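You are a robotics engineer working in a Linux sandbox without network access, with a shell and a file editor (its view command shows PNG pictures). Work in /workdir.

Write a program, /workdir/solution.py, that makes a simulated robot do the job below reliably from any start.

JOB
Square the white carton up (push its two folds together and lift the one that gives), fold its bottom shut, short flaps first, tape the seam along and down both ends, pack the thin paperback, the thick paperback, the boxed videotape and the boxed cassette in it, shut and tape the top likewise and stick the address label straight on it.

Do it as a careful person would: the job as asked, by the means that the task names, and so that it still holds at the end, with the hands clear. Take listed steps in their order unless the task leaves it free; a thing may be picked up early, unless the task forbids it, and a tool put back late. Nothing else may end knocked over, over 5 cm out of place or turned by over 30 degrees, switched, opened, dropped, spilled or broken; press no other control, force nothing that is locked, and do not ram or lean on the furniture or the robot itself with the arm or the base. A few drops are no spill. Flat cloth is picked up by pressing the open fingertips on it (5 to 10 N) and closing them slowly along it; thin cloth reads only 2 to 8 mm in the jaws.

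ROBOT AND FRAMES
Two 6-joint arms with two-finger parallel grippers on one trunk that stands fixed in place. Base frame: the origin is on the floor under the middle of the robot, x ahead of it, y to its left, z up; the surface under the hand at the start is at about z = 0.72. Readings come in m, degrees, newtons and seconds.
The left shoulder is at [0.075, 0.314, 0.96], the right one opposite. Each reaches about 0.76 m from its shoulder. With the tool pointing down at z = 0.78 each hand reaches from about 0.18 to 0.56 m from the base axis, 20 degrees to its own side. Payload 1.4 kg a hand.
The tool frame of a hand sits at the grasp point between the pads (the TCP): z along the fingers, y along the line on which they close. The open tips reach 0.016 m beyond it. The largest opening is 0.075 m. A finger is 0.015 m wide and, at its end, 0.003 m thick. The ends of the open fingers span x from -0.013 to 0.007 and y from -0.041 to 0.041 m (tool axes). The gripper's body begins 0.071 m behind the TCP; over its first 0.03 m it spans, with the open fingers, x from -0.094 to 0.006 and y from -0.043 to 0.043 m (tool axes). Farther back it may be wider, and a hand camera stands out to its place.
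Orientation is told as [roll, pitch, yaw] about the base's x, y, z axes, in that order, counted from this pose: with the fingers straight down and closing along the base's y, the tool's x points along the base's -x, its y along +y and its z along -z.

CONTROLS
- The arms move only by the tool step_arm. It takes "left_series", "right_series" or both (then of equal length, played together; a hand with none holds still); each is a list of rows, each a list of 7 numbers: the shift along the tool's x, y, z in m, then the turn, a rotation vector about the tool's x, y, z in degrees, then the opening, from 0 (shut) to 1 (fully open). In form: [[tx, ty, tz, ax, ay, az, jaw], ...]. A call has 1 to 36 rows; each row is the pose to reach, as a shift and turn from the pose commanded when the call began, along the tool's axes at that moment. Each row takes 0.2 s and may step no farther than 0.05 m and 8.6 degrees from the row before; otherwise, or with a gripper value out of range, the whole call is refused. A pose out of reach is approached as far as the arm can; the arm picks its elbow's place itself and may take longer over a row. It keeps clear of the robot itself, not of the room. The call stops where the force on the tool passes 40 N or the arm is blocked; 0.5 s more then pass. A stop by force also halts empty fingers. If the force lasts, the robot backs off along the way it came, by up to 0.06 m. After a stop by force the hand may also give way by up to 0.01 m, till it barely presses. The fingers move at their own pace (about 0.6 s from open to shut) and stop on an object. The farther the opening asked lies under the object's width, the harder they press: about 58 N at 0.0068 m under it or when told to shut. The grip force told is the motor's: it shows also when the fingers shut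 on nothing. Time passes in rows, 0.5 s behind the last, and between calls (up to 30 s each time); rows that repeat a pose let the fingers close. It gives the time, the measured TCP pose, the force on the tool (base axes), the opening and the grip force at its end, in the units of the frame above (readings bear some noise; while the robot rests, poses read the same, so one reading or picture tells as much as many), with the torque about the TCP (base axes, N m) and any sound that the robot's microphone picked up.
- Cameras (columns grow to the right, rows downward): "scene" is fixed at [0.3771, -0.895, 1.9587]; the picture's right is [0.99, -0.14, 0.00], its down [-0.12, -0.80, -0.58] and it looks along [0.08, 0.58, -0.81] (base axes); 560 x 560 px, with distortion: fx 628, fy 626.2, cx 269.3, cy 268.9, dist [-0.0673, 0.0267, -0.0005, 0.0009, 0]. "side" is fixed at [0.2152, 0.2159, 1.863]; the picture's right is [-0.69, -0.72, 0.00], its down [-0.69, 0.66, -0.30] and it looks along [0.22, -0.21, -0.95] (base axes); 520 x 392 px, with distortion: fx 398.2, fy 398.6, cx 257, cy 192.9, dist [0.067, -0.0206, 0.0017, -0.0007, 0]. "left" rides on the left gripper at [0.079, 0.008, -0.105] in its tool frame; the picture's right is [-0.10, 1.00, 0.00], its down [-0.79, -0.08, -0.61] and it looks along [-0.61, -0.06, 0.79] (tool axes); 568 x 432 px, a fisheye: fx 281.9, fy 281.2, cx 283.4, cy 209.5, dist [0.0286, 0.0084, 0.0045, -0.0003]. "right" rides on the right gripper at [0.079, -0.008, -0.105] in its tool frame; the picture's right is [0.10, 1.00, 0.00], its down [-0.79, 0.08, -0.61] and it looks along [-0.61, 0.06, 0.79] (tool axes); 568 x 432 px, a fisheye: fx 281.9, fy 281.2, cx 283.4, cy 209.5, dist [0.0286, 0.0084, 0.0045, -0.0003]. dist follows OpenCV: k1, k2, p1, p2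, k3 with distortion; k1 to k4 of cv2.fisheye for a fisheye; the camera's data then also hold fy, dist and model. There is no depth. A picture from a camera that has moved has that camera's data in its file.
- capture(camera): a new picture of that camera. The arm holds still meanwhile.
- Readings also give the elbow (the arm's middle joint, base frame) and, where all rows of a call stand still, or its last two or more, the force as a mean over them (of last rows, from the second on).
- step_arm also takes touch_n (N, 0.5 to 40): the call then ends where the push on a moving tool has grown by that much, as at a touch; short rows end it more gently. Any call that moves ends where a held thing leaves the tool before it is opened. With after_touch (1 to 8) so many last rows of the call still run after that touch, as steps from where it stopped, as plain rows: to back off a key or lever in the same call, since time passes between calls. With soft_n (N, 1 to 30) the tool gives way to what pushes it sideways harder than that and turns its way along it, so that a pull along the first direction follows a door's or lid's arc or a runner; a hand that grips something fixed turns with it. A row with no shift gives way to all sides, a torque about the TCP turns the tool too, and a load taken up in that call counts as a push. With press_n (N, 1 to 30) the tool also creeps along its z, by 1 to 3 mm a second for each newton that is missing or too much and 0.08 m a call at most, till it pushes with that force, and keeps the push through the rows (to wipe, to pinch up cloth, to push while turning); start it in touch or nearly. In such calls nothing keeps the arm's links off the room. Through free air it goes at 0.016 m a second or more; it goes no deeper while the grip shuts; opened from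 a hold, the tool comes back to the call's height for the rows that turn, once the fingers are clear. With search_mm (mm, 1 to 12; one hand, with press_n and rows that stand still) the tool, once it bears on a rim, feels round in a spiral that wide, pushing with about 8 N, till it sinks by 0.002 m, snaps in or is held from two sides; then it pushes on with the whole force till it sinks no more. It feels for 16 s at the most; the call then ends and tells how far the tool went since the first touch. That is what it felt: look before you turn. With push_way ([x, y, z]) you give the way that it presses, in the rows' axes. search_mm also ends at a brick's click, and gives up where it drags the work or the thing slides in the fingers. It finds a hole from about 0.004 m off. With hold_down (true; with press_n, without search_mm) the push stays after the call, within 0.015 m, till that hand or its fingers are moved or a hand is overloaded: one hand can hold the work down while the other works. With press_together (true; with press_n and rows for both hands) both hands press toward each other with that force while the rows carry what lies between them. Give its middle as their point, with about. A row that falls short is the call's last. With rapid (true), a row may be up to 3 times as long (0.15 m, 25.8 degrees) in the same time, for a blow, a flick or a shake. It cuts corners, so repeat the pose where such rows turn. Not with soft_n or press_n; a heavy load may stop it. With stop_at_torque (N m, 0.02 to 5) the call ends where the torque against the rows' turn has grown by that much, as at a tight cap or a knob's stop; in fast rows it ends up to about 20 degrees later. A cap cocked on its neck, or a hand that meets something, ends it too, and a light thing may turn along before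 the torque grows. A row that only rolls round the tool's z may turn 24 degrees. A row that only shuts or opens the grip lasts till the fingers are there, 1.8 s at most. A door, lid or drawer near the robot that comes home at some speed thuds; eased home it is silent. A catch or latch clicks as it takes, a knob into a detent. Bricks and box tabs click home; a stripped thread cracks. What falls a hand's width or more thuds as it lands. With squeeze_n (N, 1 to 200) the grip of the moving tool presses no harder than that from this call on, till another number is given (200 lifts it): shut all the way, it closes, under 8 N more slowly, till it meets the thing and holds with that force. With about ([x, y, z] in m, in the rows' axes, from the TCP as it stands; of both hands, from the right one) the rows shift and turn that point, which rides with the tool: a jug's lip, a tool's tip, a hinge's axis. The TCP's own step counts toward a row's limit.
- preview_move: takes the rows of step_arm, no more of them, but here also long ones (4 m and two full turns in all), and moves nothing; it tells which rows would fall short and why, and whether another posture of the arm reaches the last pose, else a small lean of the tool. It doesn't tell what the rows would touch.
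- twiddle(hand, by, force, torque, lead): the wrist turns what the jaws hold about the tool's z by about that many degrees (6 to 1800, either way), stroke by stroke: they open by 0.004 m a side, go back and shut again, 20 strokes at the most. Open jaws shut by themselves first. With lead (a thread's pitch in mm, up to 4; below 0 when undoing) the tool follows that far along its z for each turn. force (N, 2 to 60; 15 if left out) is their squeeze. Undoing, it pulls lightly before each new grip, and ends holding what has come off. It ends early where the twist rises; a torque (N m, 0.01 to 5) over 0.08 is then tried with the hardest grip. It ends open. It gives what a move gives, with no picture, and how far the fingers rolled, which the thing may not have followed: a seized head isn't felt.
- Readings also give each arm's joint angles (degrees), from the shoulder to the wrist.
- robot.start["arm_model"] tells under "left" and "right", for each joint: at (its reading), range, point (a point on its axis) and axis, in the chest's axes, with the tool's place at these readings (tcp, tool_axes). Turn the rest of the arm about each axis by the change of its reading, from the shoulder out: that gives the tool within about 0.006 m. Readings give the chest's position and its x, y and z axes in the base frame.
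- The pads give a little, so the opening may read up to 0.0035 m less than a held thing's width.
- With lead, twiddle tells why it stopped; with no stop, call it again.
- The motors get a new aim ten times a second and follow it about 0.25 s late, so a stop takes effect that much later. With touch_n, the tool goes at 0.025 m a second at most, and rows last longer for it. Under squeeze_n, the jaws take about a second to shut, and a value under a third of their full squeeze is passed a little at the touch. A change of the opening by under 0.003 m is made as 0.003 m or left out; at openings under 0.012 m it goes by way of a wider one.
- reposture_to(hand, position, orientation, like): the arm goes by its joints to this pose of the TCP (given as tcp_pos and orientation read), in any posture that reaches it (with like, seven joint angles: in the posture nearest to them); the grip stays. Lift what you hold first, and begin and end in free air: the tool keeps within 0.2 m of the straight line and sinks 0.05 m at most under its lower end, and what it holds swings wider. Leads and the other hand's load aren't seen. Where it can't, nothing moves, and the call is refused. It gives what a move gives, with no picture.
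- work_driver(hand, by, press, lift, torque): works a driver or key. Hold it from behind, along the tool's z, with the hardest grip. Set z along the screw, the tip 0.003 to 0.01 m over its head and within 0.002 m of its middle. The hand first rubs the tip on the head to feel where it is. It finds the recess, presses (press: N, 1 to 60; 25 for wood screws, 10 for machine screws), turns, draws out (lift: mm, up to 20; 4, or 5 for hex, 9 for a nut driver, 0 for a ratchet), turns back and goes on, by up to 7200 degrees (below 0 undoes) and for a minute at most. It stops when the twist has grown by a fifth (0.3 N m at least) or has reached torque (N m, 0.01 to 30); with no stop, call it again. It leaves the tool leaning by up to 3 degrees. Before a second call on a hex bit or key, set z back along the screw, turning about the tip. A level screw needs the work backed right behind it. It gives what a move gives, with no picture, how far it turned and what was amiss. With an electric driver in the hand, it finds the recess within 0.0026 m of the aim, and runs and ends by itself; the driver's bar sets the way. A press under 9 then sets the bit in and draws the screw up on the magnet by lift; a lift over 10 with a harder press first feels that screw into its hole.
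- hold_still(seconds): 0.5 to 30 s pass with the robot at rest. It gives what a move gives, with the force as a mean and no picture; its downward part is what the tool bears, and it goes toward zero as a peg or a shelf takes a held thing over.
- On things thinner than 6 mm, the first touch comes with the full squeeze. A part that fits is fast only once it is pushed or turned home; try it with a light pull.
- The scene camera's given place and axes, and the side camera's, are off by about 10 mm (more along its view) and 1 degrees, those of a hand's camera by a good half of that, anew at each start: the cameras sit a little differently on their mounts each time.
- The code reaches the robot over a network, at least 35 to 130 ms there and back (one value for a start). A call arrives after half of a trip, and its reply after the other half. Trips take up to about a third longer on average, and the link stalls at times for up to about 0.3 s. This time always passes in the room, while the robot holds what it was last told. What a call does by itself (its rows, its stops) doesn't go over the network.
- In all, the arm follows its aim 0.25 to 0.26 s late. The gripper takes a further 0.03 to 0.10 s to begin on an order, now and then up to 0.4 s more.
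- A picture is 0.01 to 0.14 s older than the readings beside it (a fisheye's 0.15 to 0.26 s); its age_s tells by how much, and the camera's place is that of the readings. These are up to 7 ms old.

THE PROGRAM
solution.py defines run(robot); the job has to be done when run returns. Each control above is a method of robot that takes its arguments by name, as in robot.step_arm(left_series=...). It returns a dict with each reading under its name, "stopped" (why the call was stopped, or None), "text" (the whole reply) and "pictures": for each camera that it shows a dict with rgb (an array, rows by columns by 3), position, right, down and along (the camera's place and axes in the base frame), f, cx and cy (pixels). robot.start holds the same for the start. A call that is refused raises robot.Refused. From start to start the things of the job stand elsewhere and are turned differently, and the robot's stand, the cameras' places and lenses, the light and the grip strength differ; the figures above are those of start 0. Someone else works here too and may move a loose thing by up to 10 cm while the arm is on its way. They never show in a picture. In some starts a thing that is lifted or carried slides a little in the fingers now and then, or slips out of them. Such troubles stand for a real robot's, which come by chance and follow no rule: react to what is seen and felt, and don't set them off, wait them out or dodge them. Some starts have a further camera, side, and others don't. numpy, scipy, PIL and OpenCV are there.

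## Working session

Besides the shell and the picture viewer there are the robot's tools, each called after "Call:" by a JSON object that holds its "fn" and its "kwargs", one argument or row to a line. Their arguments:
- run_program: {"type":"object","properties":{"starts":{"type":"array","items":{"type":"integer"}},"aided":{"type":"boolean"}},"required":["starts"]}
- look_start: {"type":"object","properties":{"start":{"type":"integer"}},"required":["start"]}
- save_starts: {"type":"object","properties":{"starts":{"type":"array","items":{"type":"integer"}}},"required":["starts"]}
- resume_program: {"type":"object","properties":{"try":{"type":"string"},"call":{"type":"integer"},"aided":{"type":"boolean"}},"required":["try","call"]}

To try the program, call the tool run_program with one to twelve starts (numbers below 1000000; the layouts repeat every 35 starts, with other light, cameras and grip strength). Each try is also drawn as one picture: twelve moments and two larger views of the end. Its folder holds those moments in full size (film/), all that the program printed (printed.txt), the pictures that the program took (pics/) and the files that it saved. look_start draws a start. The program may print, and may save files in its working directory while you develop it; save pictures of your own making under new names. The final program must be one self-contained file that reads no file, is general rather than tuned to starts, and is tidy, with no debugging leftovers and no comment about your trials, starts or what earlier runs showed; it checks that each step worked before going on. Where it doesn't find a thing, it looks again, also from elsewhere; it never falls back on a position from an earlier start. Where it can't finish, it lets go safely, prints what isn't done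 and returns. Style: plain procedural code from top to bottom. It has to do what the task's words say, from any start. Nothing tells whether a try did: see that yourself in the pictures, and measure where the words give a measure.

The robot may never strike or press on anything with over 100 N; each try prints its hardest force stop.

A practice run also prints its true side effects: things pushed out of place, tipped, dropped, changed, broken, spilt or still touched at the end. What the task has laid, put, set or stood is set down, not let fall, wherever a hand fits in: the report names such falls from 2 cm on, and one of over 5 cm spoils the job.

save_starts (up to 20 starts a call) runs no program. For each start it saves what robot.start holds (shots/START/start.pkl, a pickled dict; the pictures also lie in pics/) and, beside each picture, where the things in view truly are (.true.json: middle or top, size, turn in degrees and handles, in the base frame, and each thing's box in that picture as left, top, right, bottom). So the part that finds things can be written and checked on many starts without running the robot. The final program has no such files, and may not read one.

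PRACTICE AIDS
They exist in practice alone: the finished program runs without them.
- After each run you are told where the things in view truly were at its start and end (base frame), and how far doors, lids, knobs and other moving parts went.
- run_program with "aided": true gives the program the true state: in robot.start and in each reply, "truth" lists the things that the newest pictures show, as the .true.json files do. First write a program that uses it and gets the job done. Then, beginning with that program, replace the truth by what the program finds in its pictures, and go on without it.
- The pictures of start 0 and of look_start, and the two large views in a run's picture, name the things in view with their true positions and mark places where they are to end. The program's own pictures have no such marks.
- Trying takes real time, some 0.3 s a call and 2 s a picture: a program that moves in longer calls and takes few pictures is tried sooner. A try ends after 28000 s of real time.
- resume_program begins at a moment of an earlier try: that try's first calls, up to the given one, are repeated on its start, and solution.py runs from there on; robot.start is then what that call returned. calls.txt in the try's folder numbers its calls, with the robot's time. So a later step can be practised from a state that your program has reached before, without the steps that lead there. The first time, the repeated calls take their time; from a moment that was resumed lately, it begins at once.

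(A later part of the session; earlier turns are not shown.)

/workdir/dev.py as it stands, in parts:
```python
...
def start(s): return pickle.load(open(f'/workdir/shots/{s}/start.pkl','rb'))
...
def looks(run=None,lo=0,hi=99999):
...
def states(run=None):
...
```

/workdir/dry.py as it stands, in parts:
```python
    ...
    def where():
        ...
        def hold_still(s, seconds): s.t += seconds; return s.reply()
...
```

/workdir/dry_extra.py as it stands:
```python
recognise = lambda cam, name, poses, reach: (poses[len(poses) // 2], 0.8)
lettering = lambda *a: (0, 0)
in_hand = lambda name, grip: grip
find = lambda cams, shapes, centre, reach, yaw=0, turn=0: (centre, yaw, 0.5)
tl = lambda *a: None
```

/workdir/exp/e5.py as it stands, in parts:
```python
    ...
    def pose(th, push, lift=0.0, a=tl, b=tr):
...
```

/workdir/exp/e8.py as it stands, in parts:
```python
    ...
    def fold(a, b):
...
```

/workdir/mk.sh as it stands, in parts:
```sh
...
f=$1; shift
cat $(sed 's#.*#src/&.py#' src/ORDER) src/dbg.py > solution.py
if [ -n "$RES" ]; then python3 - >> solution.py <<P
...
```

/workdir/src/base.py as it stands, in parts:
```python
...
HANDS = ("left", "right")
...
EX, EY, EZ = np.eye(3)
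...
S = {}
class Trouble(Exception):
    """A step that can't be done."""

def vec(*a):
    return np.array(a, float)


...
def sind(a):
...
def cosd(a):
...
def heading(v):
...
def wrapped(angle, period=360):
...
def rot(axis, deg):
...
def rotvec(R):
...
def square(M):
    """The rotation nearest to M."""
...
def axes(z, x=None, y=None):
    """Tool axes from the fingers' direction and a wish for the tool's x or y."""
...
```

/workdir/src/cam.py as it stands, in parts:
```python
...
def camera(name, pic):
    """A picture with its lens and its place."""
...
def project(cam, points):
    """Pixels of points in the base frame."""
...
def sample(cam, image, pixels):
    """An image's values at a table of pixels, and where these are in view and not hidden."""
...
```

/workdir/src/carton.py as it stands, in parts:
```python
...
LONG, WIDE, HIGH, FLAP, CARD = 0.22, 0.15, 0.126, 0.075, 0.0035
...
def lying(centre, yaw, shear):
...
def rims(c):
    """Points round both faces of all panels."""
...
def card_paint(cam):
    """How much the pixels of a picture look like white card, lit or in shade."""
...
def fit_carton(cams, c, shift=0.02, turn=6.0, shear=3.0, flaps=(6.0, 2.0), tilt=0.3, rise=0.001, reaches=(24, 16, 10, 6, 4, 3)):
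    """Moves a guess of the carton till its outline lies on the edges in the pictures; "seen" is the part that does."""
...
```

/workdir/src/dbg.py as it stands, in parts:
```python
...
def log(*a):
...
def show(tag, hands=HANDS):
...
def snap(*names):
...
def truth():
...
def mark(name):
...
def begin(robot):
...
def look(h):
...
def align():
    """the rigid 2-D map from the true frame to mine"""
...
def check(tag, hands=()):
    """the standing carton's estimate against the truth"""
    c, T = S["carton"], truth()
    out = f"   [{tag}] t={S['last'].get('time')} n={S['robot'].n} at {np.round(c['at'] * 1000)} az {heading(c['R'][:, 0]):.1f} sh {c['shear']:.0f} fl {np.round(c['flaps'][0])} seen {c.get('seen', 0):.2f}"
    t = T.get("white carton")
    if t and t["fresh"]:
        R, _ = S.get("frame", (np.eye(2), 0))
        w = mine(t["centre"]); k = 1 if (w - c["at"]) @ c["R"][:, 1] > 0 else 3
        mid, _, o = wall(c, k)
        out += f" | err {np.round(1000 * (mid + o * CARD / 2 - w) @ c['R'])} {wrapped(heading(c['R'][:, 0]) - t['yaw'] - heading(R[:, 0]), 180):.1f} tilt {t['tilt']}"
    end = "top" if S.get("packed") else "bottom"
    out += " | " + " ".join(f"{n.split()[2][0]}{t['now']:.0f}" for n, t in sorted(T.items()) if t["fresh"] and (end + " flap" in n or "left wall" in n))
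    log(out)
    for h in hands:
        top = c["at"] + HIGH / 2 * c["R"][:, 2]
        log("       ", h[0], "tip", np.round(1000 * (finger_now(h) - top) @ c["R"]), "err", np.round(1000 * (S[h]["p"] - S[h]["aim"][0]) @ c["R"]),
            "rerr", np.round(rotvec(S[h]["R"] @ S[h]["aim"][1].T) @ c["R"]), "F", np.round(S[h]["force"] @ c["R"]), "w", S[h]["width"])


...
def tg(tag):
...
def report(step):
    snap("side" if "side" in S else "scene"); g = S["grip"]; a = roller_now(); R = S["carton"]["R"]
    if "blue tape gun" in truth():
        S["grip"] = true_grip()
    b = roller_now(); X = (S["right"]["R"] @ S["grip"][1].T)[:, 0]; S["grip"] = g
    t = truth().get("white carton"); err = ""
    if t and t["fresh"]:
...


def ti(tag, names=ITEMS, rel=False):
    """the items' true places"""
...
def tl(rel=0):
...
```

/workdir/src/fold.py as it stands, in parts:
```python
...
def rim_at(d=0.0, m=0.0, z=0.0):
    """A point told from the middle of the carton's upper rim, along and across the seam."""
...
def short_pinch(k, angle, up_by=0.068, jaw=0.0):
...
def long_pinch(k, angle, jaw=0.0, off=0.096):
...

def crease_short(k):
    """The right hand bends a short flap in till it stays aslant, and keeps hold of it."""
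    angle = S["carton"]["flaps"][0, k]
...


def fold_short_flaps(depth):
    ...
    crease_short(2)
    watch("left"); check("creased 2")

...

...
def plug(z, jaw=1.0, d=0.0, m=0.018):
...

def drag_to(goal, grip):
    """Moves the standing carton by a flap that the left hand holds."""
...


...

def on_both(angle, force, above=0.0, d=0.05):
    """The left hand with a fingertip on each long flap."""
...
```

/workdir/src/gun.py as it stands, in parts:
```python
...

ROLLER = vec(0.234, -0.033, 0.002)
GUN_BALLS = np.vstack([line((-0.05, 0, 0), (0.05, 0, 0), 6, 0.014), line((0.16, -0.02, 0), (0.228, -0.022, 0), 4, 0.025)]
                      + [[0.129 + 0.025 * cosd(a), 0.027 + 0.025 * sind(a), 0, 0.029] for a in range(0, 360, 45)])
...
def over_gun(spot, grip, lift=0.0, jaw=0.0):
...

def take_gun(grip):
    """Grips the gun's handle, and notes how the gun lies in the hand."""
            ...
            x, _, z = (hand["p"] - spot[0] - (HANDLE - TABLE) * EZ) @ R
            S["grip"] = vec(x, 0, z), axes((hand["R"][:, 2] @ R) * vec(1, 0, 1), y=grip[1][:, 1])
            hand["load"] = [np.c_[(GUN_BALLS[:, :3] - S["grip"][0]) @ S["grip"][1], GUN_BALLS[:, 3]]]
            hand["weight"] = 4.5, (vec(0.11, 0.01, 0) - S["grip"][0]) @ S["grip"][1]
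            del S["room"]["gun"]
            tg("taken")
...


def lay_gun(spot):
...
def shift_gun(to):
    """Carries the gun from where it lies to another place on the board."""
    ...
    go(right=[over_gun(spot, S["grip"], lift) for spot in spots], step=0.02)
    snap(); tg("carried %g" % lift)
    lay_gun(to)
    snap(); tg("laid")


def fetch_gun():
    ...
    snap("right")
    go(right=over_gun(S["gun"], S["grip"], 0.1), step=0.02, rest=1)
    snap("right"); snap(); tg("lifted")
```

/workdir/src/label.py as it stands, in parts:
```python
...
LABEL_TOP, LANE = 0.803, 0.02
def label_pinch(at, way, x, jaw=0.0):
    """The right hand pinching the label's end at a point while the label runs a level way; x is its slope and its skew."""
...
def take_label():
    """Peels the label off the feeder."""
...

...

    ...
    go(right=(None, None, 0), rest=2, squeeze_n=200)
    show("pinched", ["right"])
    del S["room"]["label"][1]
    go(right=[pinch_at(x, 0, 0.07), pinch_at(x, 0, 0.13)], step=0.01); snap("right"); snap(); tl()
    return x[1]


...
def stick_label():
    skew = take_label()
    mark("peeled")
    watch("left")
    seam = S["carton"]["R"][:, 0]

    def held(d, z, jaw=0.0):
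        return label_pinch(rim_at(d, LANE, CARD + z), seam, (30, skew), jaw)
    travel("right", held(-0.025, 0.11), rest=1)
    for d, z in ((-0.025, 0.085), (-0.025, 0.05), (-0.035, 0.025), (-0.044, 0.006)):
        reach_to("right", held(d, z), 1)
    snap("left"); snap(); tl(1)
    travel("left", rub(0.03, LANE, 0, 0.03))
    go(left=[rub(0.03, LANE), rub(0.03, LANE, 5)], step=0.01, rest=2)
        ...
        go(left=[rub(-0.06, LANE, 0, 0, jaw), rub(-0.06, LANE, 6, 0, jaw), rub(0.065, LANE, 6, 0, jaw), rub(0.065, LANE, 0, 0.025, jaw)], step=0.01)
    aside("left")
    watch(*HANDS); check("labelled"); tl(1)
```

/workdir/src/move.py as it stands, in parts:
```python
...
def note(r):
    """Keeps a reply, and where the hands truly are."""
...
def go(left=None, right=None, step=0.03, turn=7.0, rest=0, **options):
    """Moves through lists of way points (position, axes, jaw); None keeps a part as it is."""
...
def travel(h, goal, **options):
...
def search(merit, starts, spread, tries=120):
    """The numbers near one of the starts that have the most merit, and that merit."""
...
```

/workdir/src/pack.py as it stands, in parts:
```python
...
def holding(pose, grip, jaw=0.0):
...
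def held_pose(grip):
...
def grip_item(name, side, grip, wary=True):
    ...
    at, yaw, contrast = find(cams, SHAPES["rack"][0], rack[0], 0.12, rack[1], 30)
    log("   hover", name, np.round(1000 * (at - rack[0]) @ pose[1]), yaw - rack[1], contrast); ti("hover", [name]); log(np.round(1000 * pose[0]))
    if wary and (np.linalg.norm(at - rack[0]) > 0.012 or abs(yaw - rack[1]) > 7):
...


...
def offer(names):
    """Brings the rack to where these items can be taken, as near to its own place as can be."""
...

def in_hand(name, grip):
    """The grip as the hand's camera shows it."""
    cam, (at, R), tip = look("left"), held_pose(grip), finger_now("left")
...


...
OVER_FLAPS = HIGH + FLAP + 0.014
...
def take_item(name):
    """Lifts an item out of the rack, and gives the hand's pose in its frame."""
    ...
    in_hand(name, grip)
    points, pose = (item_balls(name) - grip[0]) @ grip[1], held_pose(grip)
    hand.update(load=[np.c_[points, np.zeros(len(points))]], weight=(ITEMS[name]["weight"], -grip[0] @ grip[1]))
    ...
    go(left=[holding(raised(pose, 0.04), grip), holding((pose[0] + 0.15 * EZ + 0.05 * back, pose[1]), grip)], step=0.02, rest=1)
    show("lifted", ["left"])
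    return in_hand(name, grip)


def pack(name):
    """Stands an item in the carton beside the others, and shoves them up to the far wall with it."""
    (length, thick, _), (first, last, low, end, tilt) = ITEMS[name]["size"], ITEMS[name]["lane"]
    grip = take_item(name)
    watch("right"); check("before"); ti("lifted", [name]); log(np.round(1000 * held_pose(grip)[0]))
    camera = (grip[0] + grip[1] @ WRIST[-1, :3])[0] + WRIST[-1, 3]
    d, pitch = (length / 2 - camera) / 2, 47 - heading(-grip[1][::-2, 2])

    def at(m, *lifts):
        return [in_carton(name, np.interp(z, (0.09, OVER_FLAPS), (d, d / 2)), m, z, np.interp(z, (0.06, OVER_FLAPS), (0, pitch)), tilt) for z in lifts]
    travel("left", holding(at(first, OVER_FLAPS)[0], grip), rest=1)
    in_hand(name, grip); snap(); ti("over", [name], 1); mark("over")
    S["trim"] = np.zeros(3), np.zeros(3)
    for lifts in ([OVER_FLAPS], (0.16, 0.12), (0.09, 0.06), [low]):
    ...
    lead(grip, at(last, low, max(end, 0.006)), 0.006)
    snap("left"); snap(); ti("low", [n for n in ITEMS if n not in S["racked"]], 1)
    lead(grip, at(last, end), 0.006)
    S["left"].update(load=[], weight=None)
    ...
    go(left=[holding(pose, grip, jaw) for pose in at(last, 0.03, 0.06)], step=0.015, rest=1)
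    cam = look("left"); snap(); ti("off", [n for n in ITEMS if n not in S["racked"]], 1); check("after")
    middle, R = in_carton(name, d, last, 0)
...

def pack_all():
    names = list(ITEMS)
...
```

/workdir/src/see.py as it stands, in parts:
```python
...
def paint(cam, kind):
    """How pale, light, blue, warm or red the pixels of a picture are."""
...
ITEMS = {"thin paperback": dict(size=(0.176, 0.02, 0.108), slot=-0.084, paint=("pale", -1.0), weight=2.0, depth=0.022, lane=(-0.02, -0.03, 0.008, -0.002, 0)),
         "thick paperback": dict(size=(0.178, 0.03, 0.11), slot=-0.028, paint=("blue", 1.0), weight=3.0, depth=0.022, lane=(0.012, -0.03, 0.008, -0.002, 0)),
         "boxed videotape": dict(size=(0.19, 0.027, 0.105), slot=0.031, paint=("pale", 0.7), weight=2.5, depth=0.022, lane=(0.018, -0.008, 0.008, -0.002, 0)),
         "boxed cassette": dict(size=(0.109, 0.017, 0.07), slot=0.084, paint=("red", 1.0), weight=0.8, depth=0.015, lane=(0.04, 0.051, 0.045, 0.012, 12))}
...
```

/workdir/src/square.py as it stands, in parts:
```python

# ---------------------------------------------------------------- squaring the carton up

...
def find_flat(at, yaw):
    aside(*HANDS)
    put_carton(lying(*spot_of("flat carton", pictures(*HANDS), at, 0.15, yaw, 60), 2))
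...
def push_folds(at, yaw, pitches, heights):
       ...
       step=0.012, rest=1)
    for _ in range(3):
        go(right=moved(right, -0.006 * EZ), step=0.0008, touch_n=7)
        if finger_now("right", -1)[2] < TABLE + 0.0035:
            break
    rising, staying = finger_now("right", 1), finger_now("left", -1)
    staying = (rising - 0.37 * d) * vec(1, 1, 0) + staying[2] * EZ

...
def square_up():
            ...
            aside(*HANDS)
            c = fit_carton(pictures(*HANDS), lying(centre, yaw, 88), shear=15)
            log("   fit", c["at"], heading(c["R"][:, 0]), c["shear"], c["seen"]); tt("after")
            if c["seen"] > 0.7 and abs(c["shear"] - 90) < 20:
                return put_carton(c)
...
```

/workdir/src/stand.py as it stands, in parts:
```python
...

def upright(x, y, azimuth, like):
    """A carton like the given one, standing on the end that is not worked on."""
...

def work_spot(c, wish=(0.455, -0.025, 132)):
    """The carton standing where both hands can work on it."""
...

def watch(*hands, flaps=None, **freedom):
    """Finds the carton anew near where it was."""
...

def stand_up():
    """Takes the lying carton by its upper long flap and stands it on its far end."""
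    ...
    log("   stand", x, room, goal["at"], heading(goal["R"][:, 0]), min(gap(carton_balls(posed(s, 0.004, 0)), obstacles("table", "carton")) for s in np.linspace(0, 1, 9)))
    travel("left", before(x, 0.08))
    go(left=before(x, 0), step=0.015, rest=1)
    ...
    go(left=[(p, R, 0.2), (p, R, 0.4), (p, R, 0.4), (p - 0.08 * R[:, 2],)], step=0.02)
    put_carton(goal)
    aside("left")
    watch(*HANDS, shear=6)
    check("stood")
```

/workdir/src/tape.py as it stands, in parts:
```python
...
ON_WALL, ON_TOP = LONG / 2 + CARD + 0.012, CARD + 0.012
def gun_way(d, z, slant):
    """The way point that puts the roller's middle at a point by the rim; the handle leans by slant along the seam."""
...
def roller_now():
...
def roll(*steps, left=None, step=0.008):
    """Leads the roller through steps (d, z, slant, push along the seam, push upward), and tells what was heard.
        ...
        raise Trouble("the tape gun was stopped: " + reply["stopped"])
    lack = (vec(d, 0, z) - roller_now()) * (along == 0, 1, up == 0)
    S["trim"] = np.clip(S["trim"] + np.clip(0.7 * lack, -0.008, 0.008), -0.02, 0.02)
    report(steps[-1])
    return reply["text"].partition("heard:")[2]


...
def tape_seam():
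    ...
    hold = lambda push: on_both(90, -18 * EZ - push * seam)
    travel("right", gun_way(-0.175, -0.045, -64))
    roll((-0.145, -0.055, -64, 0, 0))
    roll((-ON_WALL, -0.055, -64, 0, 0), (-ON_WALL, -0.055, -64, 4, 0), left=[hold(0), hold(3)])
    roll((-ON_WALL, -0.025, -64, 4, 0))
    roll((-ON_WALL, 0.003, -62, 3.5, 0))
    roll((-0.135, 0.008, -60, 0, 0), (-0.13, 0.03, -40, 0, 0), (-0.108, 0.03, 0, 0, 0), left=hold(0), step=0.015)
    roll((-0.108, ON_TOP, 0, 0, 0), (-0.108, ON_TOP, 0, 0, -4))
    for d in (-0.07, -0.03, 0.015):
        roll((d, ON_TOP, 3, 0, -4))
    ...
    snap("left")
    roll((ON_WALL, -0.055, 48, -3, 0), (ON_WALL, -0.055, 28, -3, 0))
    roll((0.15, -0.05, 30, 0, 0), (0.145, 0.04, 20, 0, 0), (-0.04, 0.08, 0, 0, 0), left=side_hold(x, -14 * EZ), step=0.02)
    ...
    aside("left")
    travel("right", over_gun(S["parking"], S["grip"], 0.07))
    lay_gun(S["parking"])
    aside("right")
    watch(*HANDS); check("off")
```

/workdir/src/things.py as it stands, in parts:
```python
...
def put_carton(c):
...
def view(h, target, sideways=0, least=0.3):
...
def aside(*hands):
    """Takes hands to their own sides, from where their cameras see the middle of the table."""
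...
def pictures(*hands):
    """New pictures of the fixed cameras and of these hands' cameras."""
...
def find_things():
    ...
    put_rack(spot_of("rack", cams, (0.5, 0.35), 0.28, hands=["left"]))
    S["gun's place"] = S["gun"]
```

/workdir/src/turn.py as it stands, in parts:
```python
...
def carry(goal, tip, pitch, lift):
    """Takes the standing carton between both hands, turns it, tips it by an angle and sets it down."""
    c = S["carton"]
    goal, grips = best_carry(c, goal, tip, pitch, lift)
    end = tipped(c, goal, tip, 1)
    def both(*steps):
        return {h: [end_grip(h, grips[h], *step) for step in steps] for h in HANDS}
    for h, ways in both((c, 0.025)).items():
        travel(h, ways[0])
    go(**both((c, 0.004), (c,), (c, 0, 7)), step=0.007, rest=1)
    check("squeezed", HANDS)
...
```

```bash
cd /workdir && grep -h "width" runs/085_start*/log.txt | head; grep -h "\[stood\]\|\[carried\]\|carry \[" runs/085_start*/log.txt | cut -c1-140; cp -r src old/src_ctx11; cat >> src/carton.py <<'E'


def search_carton(cams, c):
    """The best fit of the carton from the places, up to a hand's length away, at which its rims lie most on white card."""
    points, steps = 0.94 * (rims(c)[:, ::5].reshape(-1, 3) - c["at"]), np.arange(-14, 15) / 100
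    shifts = (steps[:, None, None] * EX + steps[:, None] * EY).reshape(-1, 3)
    guesses = []
    for turn in range(-45, 46, 6):
        table = c["at"] + shifts[:, None] + points @ rot(EZ, turn).T
        samples = [sample(cam, np.minimum(card_paint(cam), 0.5), project(cam, table)) for cam in cams]
        white = sum(np.where(seen, values, 0.4).mean(1) for values, seen in samples)
        guesses.append((white.max(), dict(c, at=c["at"] + shifts[white.argmax()], R=rot(EZ, turn) @ c["R"])))
    fits = [fit_carton(cams, guess) for _, guess in sorted(guesses, key=lambda g: -g[0])[:3]]
    return max(fits, key=lambda fit: fit["seen"])
E
cat > /tmp/a.py <<'E'
exec(open('dev.py').read())
rng=np.random.default_rng(0)
for run in ('085_start1','085_start3'):
    st=states(run); C=looks(run,60,620); ns=[c['n'] for c in C]
    groups=[]
    for c in C:
        if c['name']=='scene': groups.append([c])
        elif groups and c['n']==groups[-1][-1]['n']+1: groups[-1].append(c)
    for g in groups[::3]:
        n=g[-1]['n']; nxt=min([k for k in st if k>=n],default=None)
        if nxt is None: continue
        S.update(st[nxt]); c=S['carton']
        if c.get('seen',0)<0.6: continue
        out=f"{run[-1]} {n} {''.join(x['name'][1] for x in g)} "
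        for cams in (g,[x for x in g if x['name']!='side']):
            ref=fit_carton(cams,c); a=rng.uniform(0,360); r=rng.uniform(0.03,0.11)
            guess=dict(c,at=c['at']+r*vec(cosd(a),sind(a),0),R=rot(EZ,rng.uniform(-25,25))@c['R'])
            t=time.time(); loc=fit_carton(cams,guess); f=search_carton(cams,guess)
            out+=f"| ref {ref['seen']:.2f} loc {loc['seen']:.2f} {np.linalg.norm(loc['at']-c['at'])*1000:3.0f} srch {f['seen']:.2f} {np.linalg.norm(f['at']-c['at'])*1000:3.0f} {wrapped(heading(f['R'][:,0])-heading(c['R'][:,0])):.0f} {time.time()-t:.0f}s"
        print(out)
E
python3 /tmp/a.py
```

```text
   width 0.0029
   width 0.0028
   width 0.008
   width 0.0082
   width 0.0082
   [stood] t=146.8 n=80 at [456. -20. 858.] az 130.1 sh 84 fl [ 0.  1. -1. -2.] seen 0.77 | err [ 0. -0. -1.] -2.0 tilt 90 | b-2 f0 l-0 l84 
   [stood] t=149.9 n=80 at [460. -27. 857.] az 130.2 sh 89 fl [ 2.  5.  2. -1.] seen 0.78 | err [-2. -1. -2.] -0.0 tilt 90 | b-2 f0 l-0 l89 
   carry [ 0.445  0.    90.789 35.166 77.267  0.355 39.657 63.516 -0.736] 0.0181
   [carried] t=427.0 n=239 at [443.   0. 797.] az -88.0 sh 90 fl [9. 2. 0. 0.] seen 0.81 | err [ 0. -2.  1.] -0.2 tilt 180 | b90 f90 l90
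   [stood] t=451.1 n=249 at [463. -30. 787.] az 130.3 sh 90 fl [4. 6. 4. 3.] seen 0.79 | err [-3.  0.  2.] -0.9 tilt 90 | b90 l90
   carry [ 0.42  -0.02  86.868 35.974 45.379 -0.561 36.    28.877  0.   ] 0.0182
   [carried] t=892.1 n=571 at [418. -18. 785.] az 89.4 sh 89 fl [90. 91. 90. 91.] seen 0.47 | err [-0. -1. -1.] 0.2 tilt 90 | b90 f90 l90 l9
   [stood] t=151.2 n=79 at [460. -20. 858.] az 131.1 sh 90 fl [ 1.  1.  1. -2.] seen 0.80 | err [-1. -2. -1.] -0.4 tilt 90 | b-2 f0 l-0 l88 
   carry [ 0.45  -0.025 84.716 32.48  77.687  0.094 38.397 68.168  0.274] 0.0163
   [carried] t=419.4 n=237 at [445. -21. 801.] az -95.0 sh 92 fl [4. 3. 6. 1.] seen 0.75 | err [0. 2. 4.] -0.5 tilt 180 | f90 l88
   [stood] t=442.9 n=247 at [463. -29. 789.] az 131.1 sh 93 fl [2. 3. 4. 5.] seen 0.81 | err [ 1. -1.  3.] -0.4 tilt 90 | l88
   carry [ 0.409 -0.018 85.882 40.248 42.354 -0.467 31.954 42.641  0.102] 0.0186
   [carried] t=849.4 n=547 at [375.   9. 788.] az 77.5 sh 92 fl [90. 89. 90. 90.] seen 0.18 | err [-92.  -6.   3.] -59.0 tilt 90 | b90 f90 l
1 69 ciei | ref 0.92 loc 0.26  41 srch 0.93   1 -0 1s| ref 0.91 loc 0.26 110 srch 0.91   0 -0 1s
1 97 cie | ref 0.81 loc 0.29 111 srch 0.81   0 0 1s| ref 0.88 loc 0.11 124 srch 0.89   1 -0 1s
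1 107 ci | ref 0.95 loc 0.94   1 srch 0.96   0 0 1s| ref 0.97 loc 0.52  81 srch 0.97   1 -0 1s
1 126 cii | ref 0.88 loc 0.88   0 srch 0.88   0 0 1s| ref 0.82 loc 0.19  77 srch 0.82   0 -0 1s
1 141 cii | ref 0.82 loc 0.22  47 srch 0.83   1 0 1s| ref 0.77 loc 0.05  60 srch 0.77   1 -1 1s
1 158 ci | ref 1.00 loc 1.00   1 srch 1.00   1 1 1s| ref 1.00 loc 1.00   2 srch 1.00   1 1 0s
1 175 ci | ref 1.00 loc 0.21 111 srch 1.00   1 1 1s| ref 1.00 loc 1.00   1 srch 1.00   1 1 0s
1 239 ciei | ref 0.84 loc 0.47  48 srch 0.84   0 -0 1s| ref 0.78 loc 0.80   1 srch 0.79   1 -0 1s
1 257 cie | ref 0.87 loc 0.16 129 srch 0.87   2 -0 1s| ref 0.93 loc 0.31 112 srch 0.93   1 1 1s
1 275 cii | ref 0.84 loc 0.84   0 srch 0.84   0 0 1s| ref 0.85 loc 0.58   2 srch 0.85   1 1 1s
1 293 ci | ref 0.89 loc 0.33  24 srch 0.89  18 -2 1s| ref 0.94 loc 0.39  95 srch 0.34  31 -18 0s
1 306 cie | ref 0.87 loc 0.19 103 srch 0.88  17 -2 1s| ref 0.93 loc 0.56  22 srch 0.93  17 -1 1s
1 328 ci | ref 0.95 loc 0.38 111 srch 0.93   3 -0 1s| ref 0.94 loc 0.33  86 srch 0.96   1 1 0s
1 343 cie | ref 0.90 loc 0.91   1 srch 0.90   1 -0 1s| ref 0.94 loc 0.16  90 srch 0.95   1 1 1s
1 365 ci | ref 0.95 loc 0.42 100 srch 0.97   1 -0 1s| ref 0.99 loc 1.00   1 srch 0.61  25 68 0s
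1 387 cii | ref 0.87 loc 0.16  94 srch 0.85   0 0 1s| ref 0.84 loc 0.10 112 srch 0.85   1 1 1s
1 405 ci | ref 0.92 loc 0.23  99 srch 0.94   1 0 1s| ref 0.92 loc 0.24  90 srch 0.92   2 0 0s
1 428 cie | ref 0.82 loc 0.19  89 srch 0.82   0 -0 1s| ref 0.85 loc 0.17  82 srch 0.87   1 0 1s
1 438 ci | ref 0.83 loc 0.12  73 srch 0.86   0 -0 1s| ref 0.92 loc 0.07 112 srch 0.92   1 0 0s
1 457 cii | ref 0.79 loc 0.21  42 srch 0.79   0 -0 1s| ref 0.80 loc 0.10  87 srch 0.81   0 0 1s
1 472 cii | ref 0.85 loc 0.39  62 srch 0.86   1 -0 1s| ref 0.79 loc 0.21  74 srch 0.79   0 -0 1s
1 491 ci | ref 0.92 loc 0.91   1 srch 0.92   1 0 1s| ref 0.92 loc 0.47  35 srch 0.90   1 1 0s
1 548 cii | ref 0.88 loc 0.25  60 srch 0.89   0 0 1s| ref 0.83 loc 0.34  96 srch 0.77 100 0 1s
1 589 cie | ref 0.67 loc 0.21  25 srch 0.67   0 -0 1s| ref 0.70 loc 0.18  78 srch 0.71   0 -0 1s
3 69 ciei | ref 0.86 loc 0.38  87 srch 0.87   0 0 1s| ref 0.81 loc 0.47   9 srch 0.81   1 -0 1s
3 96 cie | ref 0.81 loc 0.46  11 srch 0.82   0 -0 1s| ref 0.69 loc 0.41  14 srch 0.68   3 -0 1s
3 106 ci | ref 0.92 loc 0.92   0 srch 0.92   0 0 1s| ref 0.83 loc 0.14  47 srch 0.82   0 0 0s
3 124 cii | ref 0.89 loc 0.09 104 srch 0.89   0 0 1s| ref 0.82 loc 0.83   1 srch 0.82   1 -1 1s
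3 139 cii | ref 0.91 loc 0.18  70 srch 0.91   0 0 1s| ref 0.78 loc 0.28  56 srch 0.79   1 -0 1s
3 155 ci | ref 0.97 loc 0.29  70 srch 0.97   1 0 1s| ref 0.94 loc 0.10 117 srch 0.94   2 1 0s
3 173 ci | ref 0.95 loc 0.26  32 srch 0.96   1 0 1s| ref 0.91 loc 0.16  60 srch 0.40 180 -36 0s
3 237 ciei | ref 0.76 loc 0.21  71 srch 0.78   0 -0 1s| ref 0.68 loc 0.36  58 srch 0.67   1 -0 1s
3 255 cie | ref 0.93 loc 0.94   2 srch 0.94   2 0 1s| ref 0.93 loc 0.93   2 srch 0.48  16 54 1s
3 276 ci | ref 0.91 loc 0.21  48 srch 0.92   0 -0 1s| ref 0.79 loc 0.28  63 srch 0.81   1 1 0s
3 296 cii | ref 0.85 loc 0.30  71 srch 0.86   0 0 1s| ref 0.91 loc 0.24  61 srch 0.52  12 22 1s
3 314 ci | ref 0.92 loc 0.25  65 srch 0.93   1 0 1s| ref 0.94 loc 0.92   0 srch 0.94   0 1 0s
3 332 cii | ref 0.83 loc 0.16  63 srch 0.87   1 0 1s| ref 0.83 loc 0.14 110 srch 0.86   1 -0 1s
3 350 ci | ref 0.88 loc 0.92   3 srch 0.89   3 1 1s| ref 0.97 loc 0.31  86 srch 0.97   3 1 0s
3 368 ci | ref 0.88 loc 0.88   1 srch 0.88   1 -0 1s| ref 0.96 loc 0.24  66 srch 0.68  29 71 0s
3 388 ciei | ref 0.85 loc 0.21  85 srch 0.85   0 0 1s| ref 0.84 loc 0.18  65 srch 0.84   1 0 1s
3 409 ci | ref 0.96 loc 0.25 113 srch 0.96   0 0 1s| ref 0.98 loc 0.33 100 srch 0.96   1 1 0s
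3 421 ci | ref 0.93 loc 0.37 100 srch 0.95   0 0 1s| ref 0.86 loc 0.20  53 srch 0.85   1 0 0s
3 454 cii | ref 0.93 loc 0.34  28 srch 0.94   0 0 1s| ref 0.90 loc 0.09 103 srch 0.89   0 0 1s
3 492 ci | ref 0.96 loc 0.27  50 srch 0.96   0 0 1s| ref 0.91 loc 0.12  93 srch 0.93   1 0 0s
```

```bash
cd /workdir && python3 - <<'E'
def sub(p,old,new,cnt=1):
    s=open(p).read(); assert old in s,(p,old); open(p,'w').write(s.replace(old,new,cnt))
def cut(p,a,b,new):
    s=open(p).read(); i=s.index(a); j=s.index(b,i) if b else len(s); open(p,'w').write(s[:i]+new+s[j:])
sub('src/base.py','''def vec(*a):''','''class Again(Trouble):
    """A step that has to be begun anew."""


def vec(*a):''')
# ---- stand
cut('src/stand.py','# ------','def upright','''# ---------------------------------------------------------------- keeping track of the carton

WORK, FACING = (0.44, -0.035, 134), (0.41, -0.02, 86)


def apart(a, b, near, turn):
    """Whether two states of the carton differ by more than a distance or a turn."""
    return np.linalg.norm(a["at"] - b["at"]) > near or abs(wrapped(heading(a["R"][:, 0]) - heading(b["R"][:, 0]))) > turn


def best_fit(cams, guesses, **freedom):
    """The guess that fits the pictures best, near by or else farther off."""
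    fits = [fit_carton(cams, guesses[0], **freedom)]
    if fits[0]["seen"] < 0.65:
        fits += [search_carton(cams, guess) for guess in guesses]
    return max(fits, key=lambda fit: fit["seen"])


def watch(*hands, flaps=None):
    """Looks at the carton without moving, and tells whether it is where it was."""
    old = S["carton"]
    if flaps is not None:
        old["flaps"][0] = flaps
    new = best_fit(pictures(*hands), [old])
    if new["seen"] > 0.5:
        put_carton(new)
    return new["seen"] > 0.4 and not apart(old, new, 0.014, 6)


def locate(*others):
    """Takes both hands aside and finds the carton, as it was last told or as one of the other guesses."""
    guesses = [S["carton"], *others]
    aside(*HANDS)
    cams = pictures(*HANDS)
    for sideways in (0, 25, -25, None):
        c = best_fit(cams, guesses, shift=0.03, turn=10, shear=6)
        if c["seen"] > 0.45:
            return put_carton(c)
        if sideways is None:
            raise Trouble("the carton is not found")
        log("   locate again", c["seen"])
        cams = []
        for h in HANDS:
            cams.append(view(h, guesses[0]["at"], sideways, 0.34))
            aside(h)
        cams += pictures()


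def approach(**ways):
    """Takes hands to way points by the carton, and makes sure that it is still there."""
    for h, way in ways.items():
        travel(h, way)
    old = S["carton"]
    if not watch(*[h for h in HANDS if h not in ways]):
        raise Again("the carton was moved")
    put_carton(old)


# ---------------------------------------------------------------- standing the carton up

''')
sub('src/stand.py','def work_spot(c, wish=(0.455, -0.025, 132)):','def work_spot(c, wish=WORK):')
cut('src/stand.py','def watch(*hands, flaps=None, **freedom)','def stand_up','')
sub('src/stand.py','''    c = S["carton"]
    goal = work_spot(c)''','''    locate()
    c = S["carton"]
    goal = work_spot(c)''')
sub('src/stand.py','''    travel("left", before(x, 0.08))''','''    approach(left=before(x, 0.08))''')
cut('src/stand.py','    put_carton(goal)',None,'''    put_carton(goal)
    locate(c)
    check("stood")
    if S["carton"]["R"][2, 2] < 0.9:
        raise Again("the carton is not stood up")
''')
# ---- square
sub('src/square.py','''            c = fit_carton(pictures(*HANDS), lying(centre, yaw, 88), shear=15)''','''            c = best_fit(pictures(*HANDS), [lying(centre, yaw, 88)], shear=15)''')
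sub('src/square.py','c["seen"] > 0.7 and','c["seen"] > 0.6 and')
# ---- turn
cut('src/turn.py','    for h, ways in both((c, 0.025))','    go(**both((c, 0.004)','''    approach(**{h: ways[0] for h, ways in both((c, 0.025)).items()})
''')
cut('src/turn.py','    aside(*HANDS)',None,'''    locate(*[c][:tip])
    check("carried")


def bring(wish, near=0.025, turn=4):
    """Finds the standing carton, and carries it to a place unless it is there."""
    locate()
    for k in range(3):
        goal = work_spot(S["carton"], wish)
        if not apart(S["carton"], goal, near + 0.01 * k, turn + 3 * k):
            return
        carry((*goal["at"][:2], heading(goal["R"][:, 0])), 0, 40, 0.003)


def lay_down():
    bring(WORK, 0.04, 10)
    carry((0.45, 0, 90), 90, 76, 0.014)
    if S["carton"]["R"][2, 2] > 0.5:
        raise Again("the carton is not turned over")
''')
# ---- fold
cut('src/fold.py','def crease_short','    watch("left"); check("creased 2")','''def take_flap(h, k, ways, squeeze):
    """Pinches a flap; ways gives the way points before it and round it for the flap's angle."""
    for _ in range(3):
        before, there = ways(S["carton"]["flaps"][0, k])
        go(**{h: [before, there]}, step=0.02, rest=1)
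        go(**{h: (None, None, 0)}, rest=2, squeeze_n=squeeze)
        log("   flap", k, S[h]["width"])
        if 0.001 < S[h]["width"] < 0.012:
            return S["carton"]["flaps"][0, k]
        go(**{h: [there] * 3 + [before]})
        watch(*HANDS)
    raise Trouble("a flap is not gripped")


def crease_short(k):
    """The right hand bends a short flap in till it stays aslant, and keeps hold of it."""
    def ways(angle):
        return short_pinch(k, angle, 0.125, 0.6), short_pinch(k, angle, jaw=0.6)
    approach(right=ways(S["carton"]["flaps"][0, k])[0])
    angle = take_flap("right", k, ways, 40)
    go(right=[short_pinch(k, a) for a in (10, 20, 30, 40) if a > angle] + [short_pinch(k, 50)], rest=10)
    go(right=[short_pinch(k, a) for a in (37, 24)], rest=1)
    S["carton"]["flaps"][0, k] = 24


def crease_near_flap():
    bring(WORK)
    crease_short(0)
    go(right=[short_pinch(0, 24, jaw=0.3), short_pinch(0, 24, jaw=0.6), short_pinch(0, 24, 0.125, 0.6)])


def fold_short_flaps(depth):
    """Ends with the right hand's open fingertips holding both short flaps down by this depth."""
    crease_short(2)
''')
cut('src/fold.py','def drag_to','def on_both','''def crease_long(k):
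    """Bends a long flap over the short ones till it stays aslant; under the first one, the right hand draws out."""
    def ways(angle):
        return long_pinch(k, angle, 0.5, 0.165), long_pinch(k, angle, 0.5)
    if k == 1:
        approach(left=ways(S["carton"]["flaps"][0, k])[0])
    angle = take_flap("left", k, ways, 200)
    go(left=[long_pinch(k, a) for a in (10, 20, 30, 40) if a > angle] + [long_pinch(k, 54)])
    if k == 3:
        go(right=[plug(0), plug(0.03, 0.5, 0, 0.024), plug(0.1, 0, 0, 0.048)])
        aside("right")
    go(left=[long_pinch(k, a) for a in (62, 70, 76)])
    note(S["robot"].hold_still(seconds=15))
    go(left=[long_pinch(k, a) for a in (66, 55, 44)] + [long_pinch(k, 44, 0.4)] * 2 + [long_pinch(k, 44, 0.4, 0.17)])
    S["carton"]["flaps"][0] = 88, 40 * (k == 1), 88, 40
    put_carton(S["carton"])


def fold_three_flaps(depth):
    bring(WORK, 0.035, 7); check("creased 0")
    fold_short_flaps(depth)
    crease_long(3)


def crease_last_flap():
    bring(WORK, 0.035, 7); check("creased 3")
    crease_long(1)


def hold_shut():
    bring(WORK, 0.03, 5); check("creased 1")
    approach(left=on_both(44, 0 * EZ, 0.055, 0.15))
    go(left=[on_both(44, 0 * EZ, 0.055), on_both(44, 0 * EZ, 0.015)])
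    go(left=[on_both(angle, -force * EZ) for angle, force in ((44, 0), (55, 4), (66, 9), (78, 14), (90, 18))], step=0.012)
    watch("right", flaps=(90, 88, 90, 88)); check("held", ["left"])


''')
# ---- gun
sub('src/gun.py','''def take_gun(grip):''','''def hold_gun(at, R):
    """Notes the hand's pose in the frame of the gun that it holds."""
    S["grip"] = at, R
    S["right"].update(load=[np.c_[(GUN_BALLS[:, :3] - at) @ R, GUN_BALLS[:, 3]]], weight=(4.5, (vec(0.11, 0.01, 0) - at) @ R))


def see_gun():
    """Notes how far the gun has slid and tipped in the fingers, by the edges of its tape roll in the hand's camera."""
    cam, hand, (at, R) = look("right"), S["right"], S["grip"]
    cam["hidden"][:] = 0
    warm = np.clip(cv2.GaussianBlur(paint(cam, "warm"), (0, 0), 1.5), 0, 0.7)
    rings = ROLL + vec(0.0392, 0.0368, 0.0548, 0.0572)[:, None, None] * np.array([(cosd(a), sind(a), 0) for a in range(100, 261, 4)])

    def merit(x):
        values, seen = sample(cam, warm, project(cam, hand["p"] + (rings - at - (x[0], x[1], 0)) @ rot(EY, x[2]) @ R @ hand["R"].T))
        return ((values[::2] - values[1::2]) * (seen[::2] & seen[1::2])).mean()
    x, contrast = search(merit, [(x / 1000, 0, pitch) for x in range(-24, 9, 2) for pitch in range(-24, 7, 2)], (0.001, 0.001, 0.7), 200)
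    log("   see gun", np.round(x * (1000, 1000, 1), 1), contrast, hand["width"])
    if contrast > 0.2:
        hold_gun(at + x[0] * EX, rot(EY, x[2]) @ R)


def take_gun(grip):''')
sub('src/gun.py','ROLLER = vec(0.234, -0.033, 0.002)','ROLL, ROLLER = vec(0.13, 0.027, 0.0235), vec(0.234, -0.033, 0.002)')
cut('src/gun.py','            S["grip"] = vec(x, 0, z)','            del S["room"]["gun"]','''            hold_gun(vec(x, 0, z), axes((hand["R"][:, 2] @ R) * vec(1, 0, 1), y=grip[1][:, 1]))
            S.setdefault("gun's place", spot)
''')
sub('src/things.py','''    S["gun's place"] = S["gun"]\n''','')
sub('src/gun.py','''    snap("right")
    go(right=over_gun(S["gun"], S["grip"], 0.1), step=0.02, rest=1)
    snap("right"); snap(); tg("lifted")''','''    go(right=over_gun(S["gun"], S["grip"], 0.1), step=0.02, rest=1)
    see_gun(); tg("lifted")''')
sub('src/gun.py','''    snap(); tg("carried %g" % lift)
    lay_gun(to)
    snap(); tg("laid")''','''    snap("right"); tg("carried %g" % lift)
    lay_gun(to)''')
# ---- tape
sub('src/tape.py','''    lack = (vec(d, 0, z) - roller_now()) * (along == 0, 1, up == 0)
    S["trim"] = np.clip(S["trim"] + np.clip(0.7 * lack, -0.008, 0.008), -0.02, 0.02)
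''','''    lack = (vec(d, 0, z) - roller_now()) * (along == 0, 1, up == 0)
    S["trim"] = np.clip(S["trim"] + np.clip(0.7 * lack, -0.008, 0.008), -0.02, 0.02)
    if along == up == 0:
        see_gun()
''')
sub('src/tape.py','''    travel("right", gun_way(-0.175, -0.045, -64))
''','''    travel("right", gun_way(-0.175, -0.045, -64))
    see_gun()
''')
sub('src/tape.py','''(-0.108, 0.03, 0, 0, 0), left=hold(0), step=0.015)
    roll((-0.108, ON_TOP, 0, 0, 0), (-0.108, ON_TOP, 0, 0, -4))
''','''(-0.102, 0.033, 0, 0, 0), left=hold(0), step=0.015)
    for d in (-0.1, -0.092, -0.084):
        roll((d, 0.033, 0, 0, 0), (d, ON_TOP, 0, 0, 0), (d, ON_TOP, 0, 0, -4))
        if roller_now()[0] > -0.112:
            break
        roll((-0.125, 0.035, 0, 0, 0))
''')
cut('src/tape.py','''    snap("left")
    aside("left")''',None,'''    travel("right", over_gun(S["parking"], S["grip"], 0.07))
    see_gun()
    lay_gun(S["parking"])
    locate(); check("off")
''')
sub('src/tape.py','''    snap("left")
    roll((ON_WALL, -0.055, 48''','''    roll((ON_WALL, -0.055, 48''')
# ---- pack
sub('src/pack.py','''    grip = take_item(name)
    watch("right"); check("before"); ti("lifted", [name]); log(np.round(1000 * held_pose(grip)[0]))
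''','''    bring(WORK, 0.04, 9)
    grip = take_item(name)
''')
sub('src/pack.py','''    travel("left", holding(at(first, OVER_FLAPS)[0], grip), rest=1)
    in_hand(name, grip); snap(); ti("over", [name], 1); mark("over")
''','''    for _ in range(3):
        travel("left", holding(at(first, OVER_FLAPS)[0], grip), rest=1)
        if watch("right"):
            break
    check("over"); in_hand(name, grip); ti("over", [name], 1); log("      held", np.round(1000 * (held_pose(grip)[0] - rim_at(0, 0, CARD - HIGH)) @ S["carton"]["R"]), round(rotvec(S["carton"]["R"].T @ held_pose(grip)[1])[1])); mark("over")
''')
sub('src/pack.py','''    snap("left"); snap(); ti("low", [n for n in ITEMS if n not in S["racked"]], 1)\n''','')
sub('src/pack.py','''    in_hand(name, grip)
    points, pose''','''    points, pose''')
sub('src/pack.py','''    show("lifted", ["left"])
    return in_hand(name, grip)''','''    return in_hand(name, grip)''')
sub('src/pack.py','''; ti("hover", [name]); log(np.round(1000 * pose[0]))''','')
sub('src/pack.py','cam = look("left"); snap(); ti("off", [n for n in ITEMS if n not in S["racked"]], 1); check("after")','cam = look("left"); ti("off", [n for n in ITEMS if n not in S["racked"]], 1)')
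cut('src/pack.py','def pack_all',None,'''def pack_next():
    name = S["racked"][0]
    if len(S["racked"]) % 2 == 0:
        offer(S["racked"][:2])
    pack(name)
''')
# ---- label
sub('src/label.py','''    skew = take_label()
    mark("peeled")
    watch("left")
    seam = S["carton"]["R"][:, 0]

    def held(d, z, jaw=0.0):
        return label_pinch(rim_at(d, LANE, CARD + z), seam, (30, skew), jaw)
    travel("right", held(-0.025, 0.11), rest=1)
''','''    bring(FACING, 0.04, 10)
    skew = take_label()
    mark("peeled")

    def held(d, z, jaw=0.0):
        return label_pinch(rim_at(d, LANE, CARD + z), S["carton"]["R"][:, 0], (30, skew), jaw)
    for _ in range(3):
        travel("right", held(-0.025, 0.11), rest=1)
        if watch("left"):
            break
''')
sub('src/label.py','''    aside("left")
    watch(*HANDS); check("labelled"); tl(1)''','''    locate(); check("labelled"); tl(1)''')
sub('src/label.py','''    show("pinched", ["right"])\n''','')
sub('src/dbg.py','''end = "top" if S.get("packed") else "bottom"''','''end = "top" if not S["racked"] else "bottom"''')
sub('src/dbg.py','''    snap("side" if "side" in S else "scene"); g = S["grip"]; a''','''    if S["robot"].start.get("truth") or truth():
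        snap("side" if "side" in S else "scene")
    g = S["grip"]; a''')
E
cat > exp/f1.py <<'E'


def shut_and_tape(end, depth):
    return [(f"near {end} flap", crease_near_flap), (f"three {end} flaps", lambda: fold_three_flaps(depth)), (f"last {end} flap", crease_last_flap),
            (f"{end} held", hold_shut), (f"gun for {end}", fetch_gun), (f"{end} taped", tape_seam)]


def run(robot):
    robot = begin(robot)
    stages = [("found", find_things), ("square", square_up), ("stood", stand_up), *shut_and_tape("bottom", 0.024), ("laid", lay_down), ("turned", stand_up),
              *[(name, pack_next) for name in ITEMS], *shut_and_tape("top", 0.012), ("gun back", lambda: shift_gun(S["gun's place"])), ("label", stick_label)]
    done = S.setdefault("done", [])
    last = max([-1] + [k for k, (name, _) in enumerate(stages) if name in done])
    for name, stage in stages[last + 1:]:
        for k in range(4):
            try:
                stage()
                break
            except Again as why:
                log("   AGAIN", name, why)
        else:
            raise Trouble(name)
        done.append(name)
        if name == "found":
            align()
        mark(name)
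E
sed -i 's/^find = .*/&\nsee_gun = lambda: None/' dry_extra.py; RES="085_start1:69" ./mk.sh exp/f1.py && python3 dry.py
```

```text
   reach_to:422<take_gun:1477<shift_gun:1500<fetch_gun:1512 r room 52 gun -5
   take_gun:1478<shift_gun:1500<fetch_gun:1512 r room 57 gun -12
   lay_gun:1492<shift_gun:1506<fetch_gun:1512 r room 41 board -2
   reach_to:422<take_gun:1477<fetch_gun:1513 r room 26 gun -0
   take_gun:1478<fetch_gun:1513 r room 26 gun -12
   lay_gun:1492<tape_seam:1606 r room 26 board -2
   approach:1189<carry:1652<lay_down:1674 r room 4 gun 29
   grip_item:1748<take_item:1843<pack:1862<pack_next:1893 l room 62 boxed cassette -8
   take_item:1854<pack:1862<pack_next:1893 l room 52 rack -9
   roll:1542<tape_seam:1579 r room 28 board -1
   reach_to:422<take_gun:1477<shift_gun:1500 r room 41 gun -5
   take_gun:1478<shift_gun:1500 r room 41 gun -12
   lay_gun:1492<shift_gun:1506 r room 54 board -2
   take_label:1924<stick_label:1937 r room 32 label 1
dry 0: calls 296 pictures 218 sim 850s cpu 13s done ['found', 'square', 'stood', 'near bottom flap', 'three bottom flaps', 'last bottom flap', 'bottom held', 'gun for bottom', 'bottom taped', 'laid', 'turned', 'thin paperback', 'thick paperback', 'boxed videotape', 'boxed cassette', 'near top flap', 'three top flaps', 'last top flap', 'top held', 'gun for top', 'top taped', 'gun back', 'label']
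```

```bash
cd /workdir && ./mk.sh exp/f1.py
```

```text
(no output)
```

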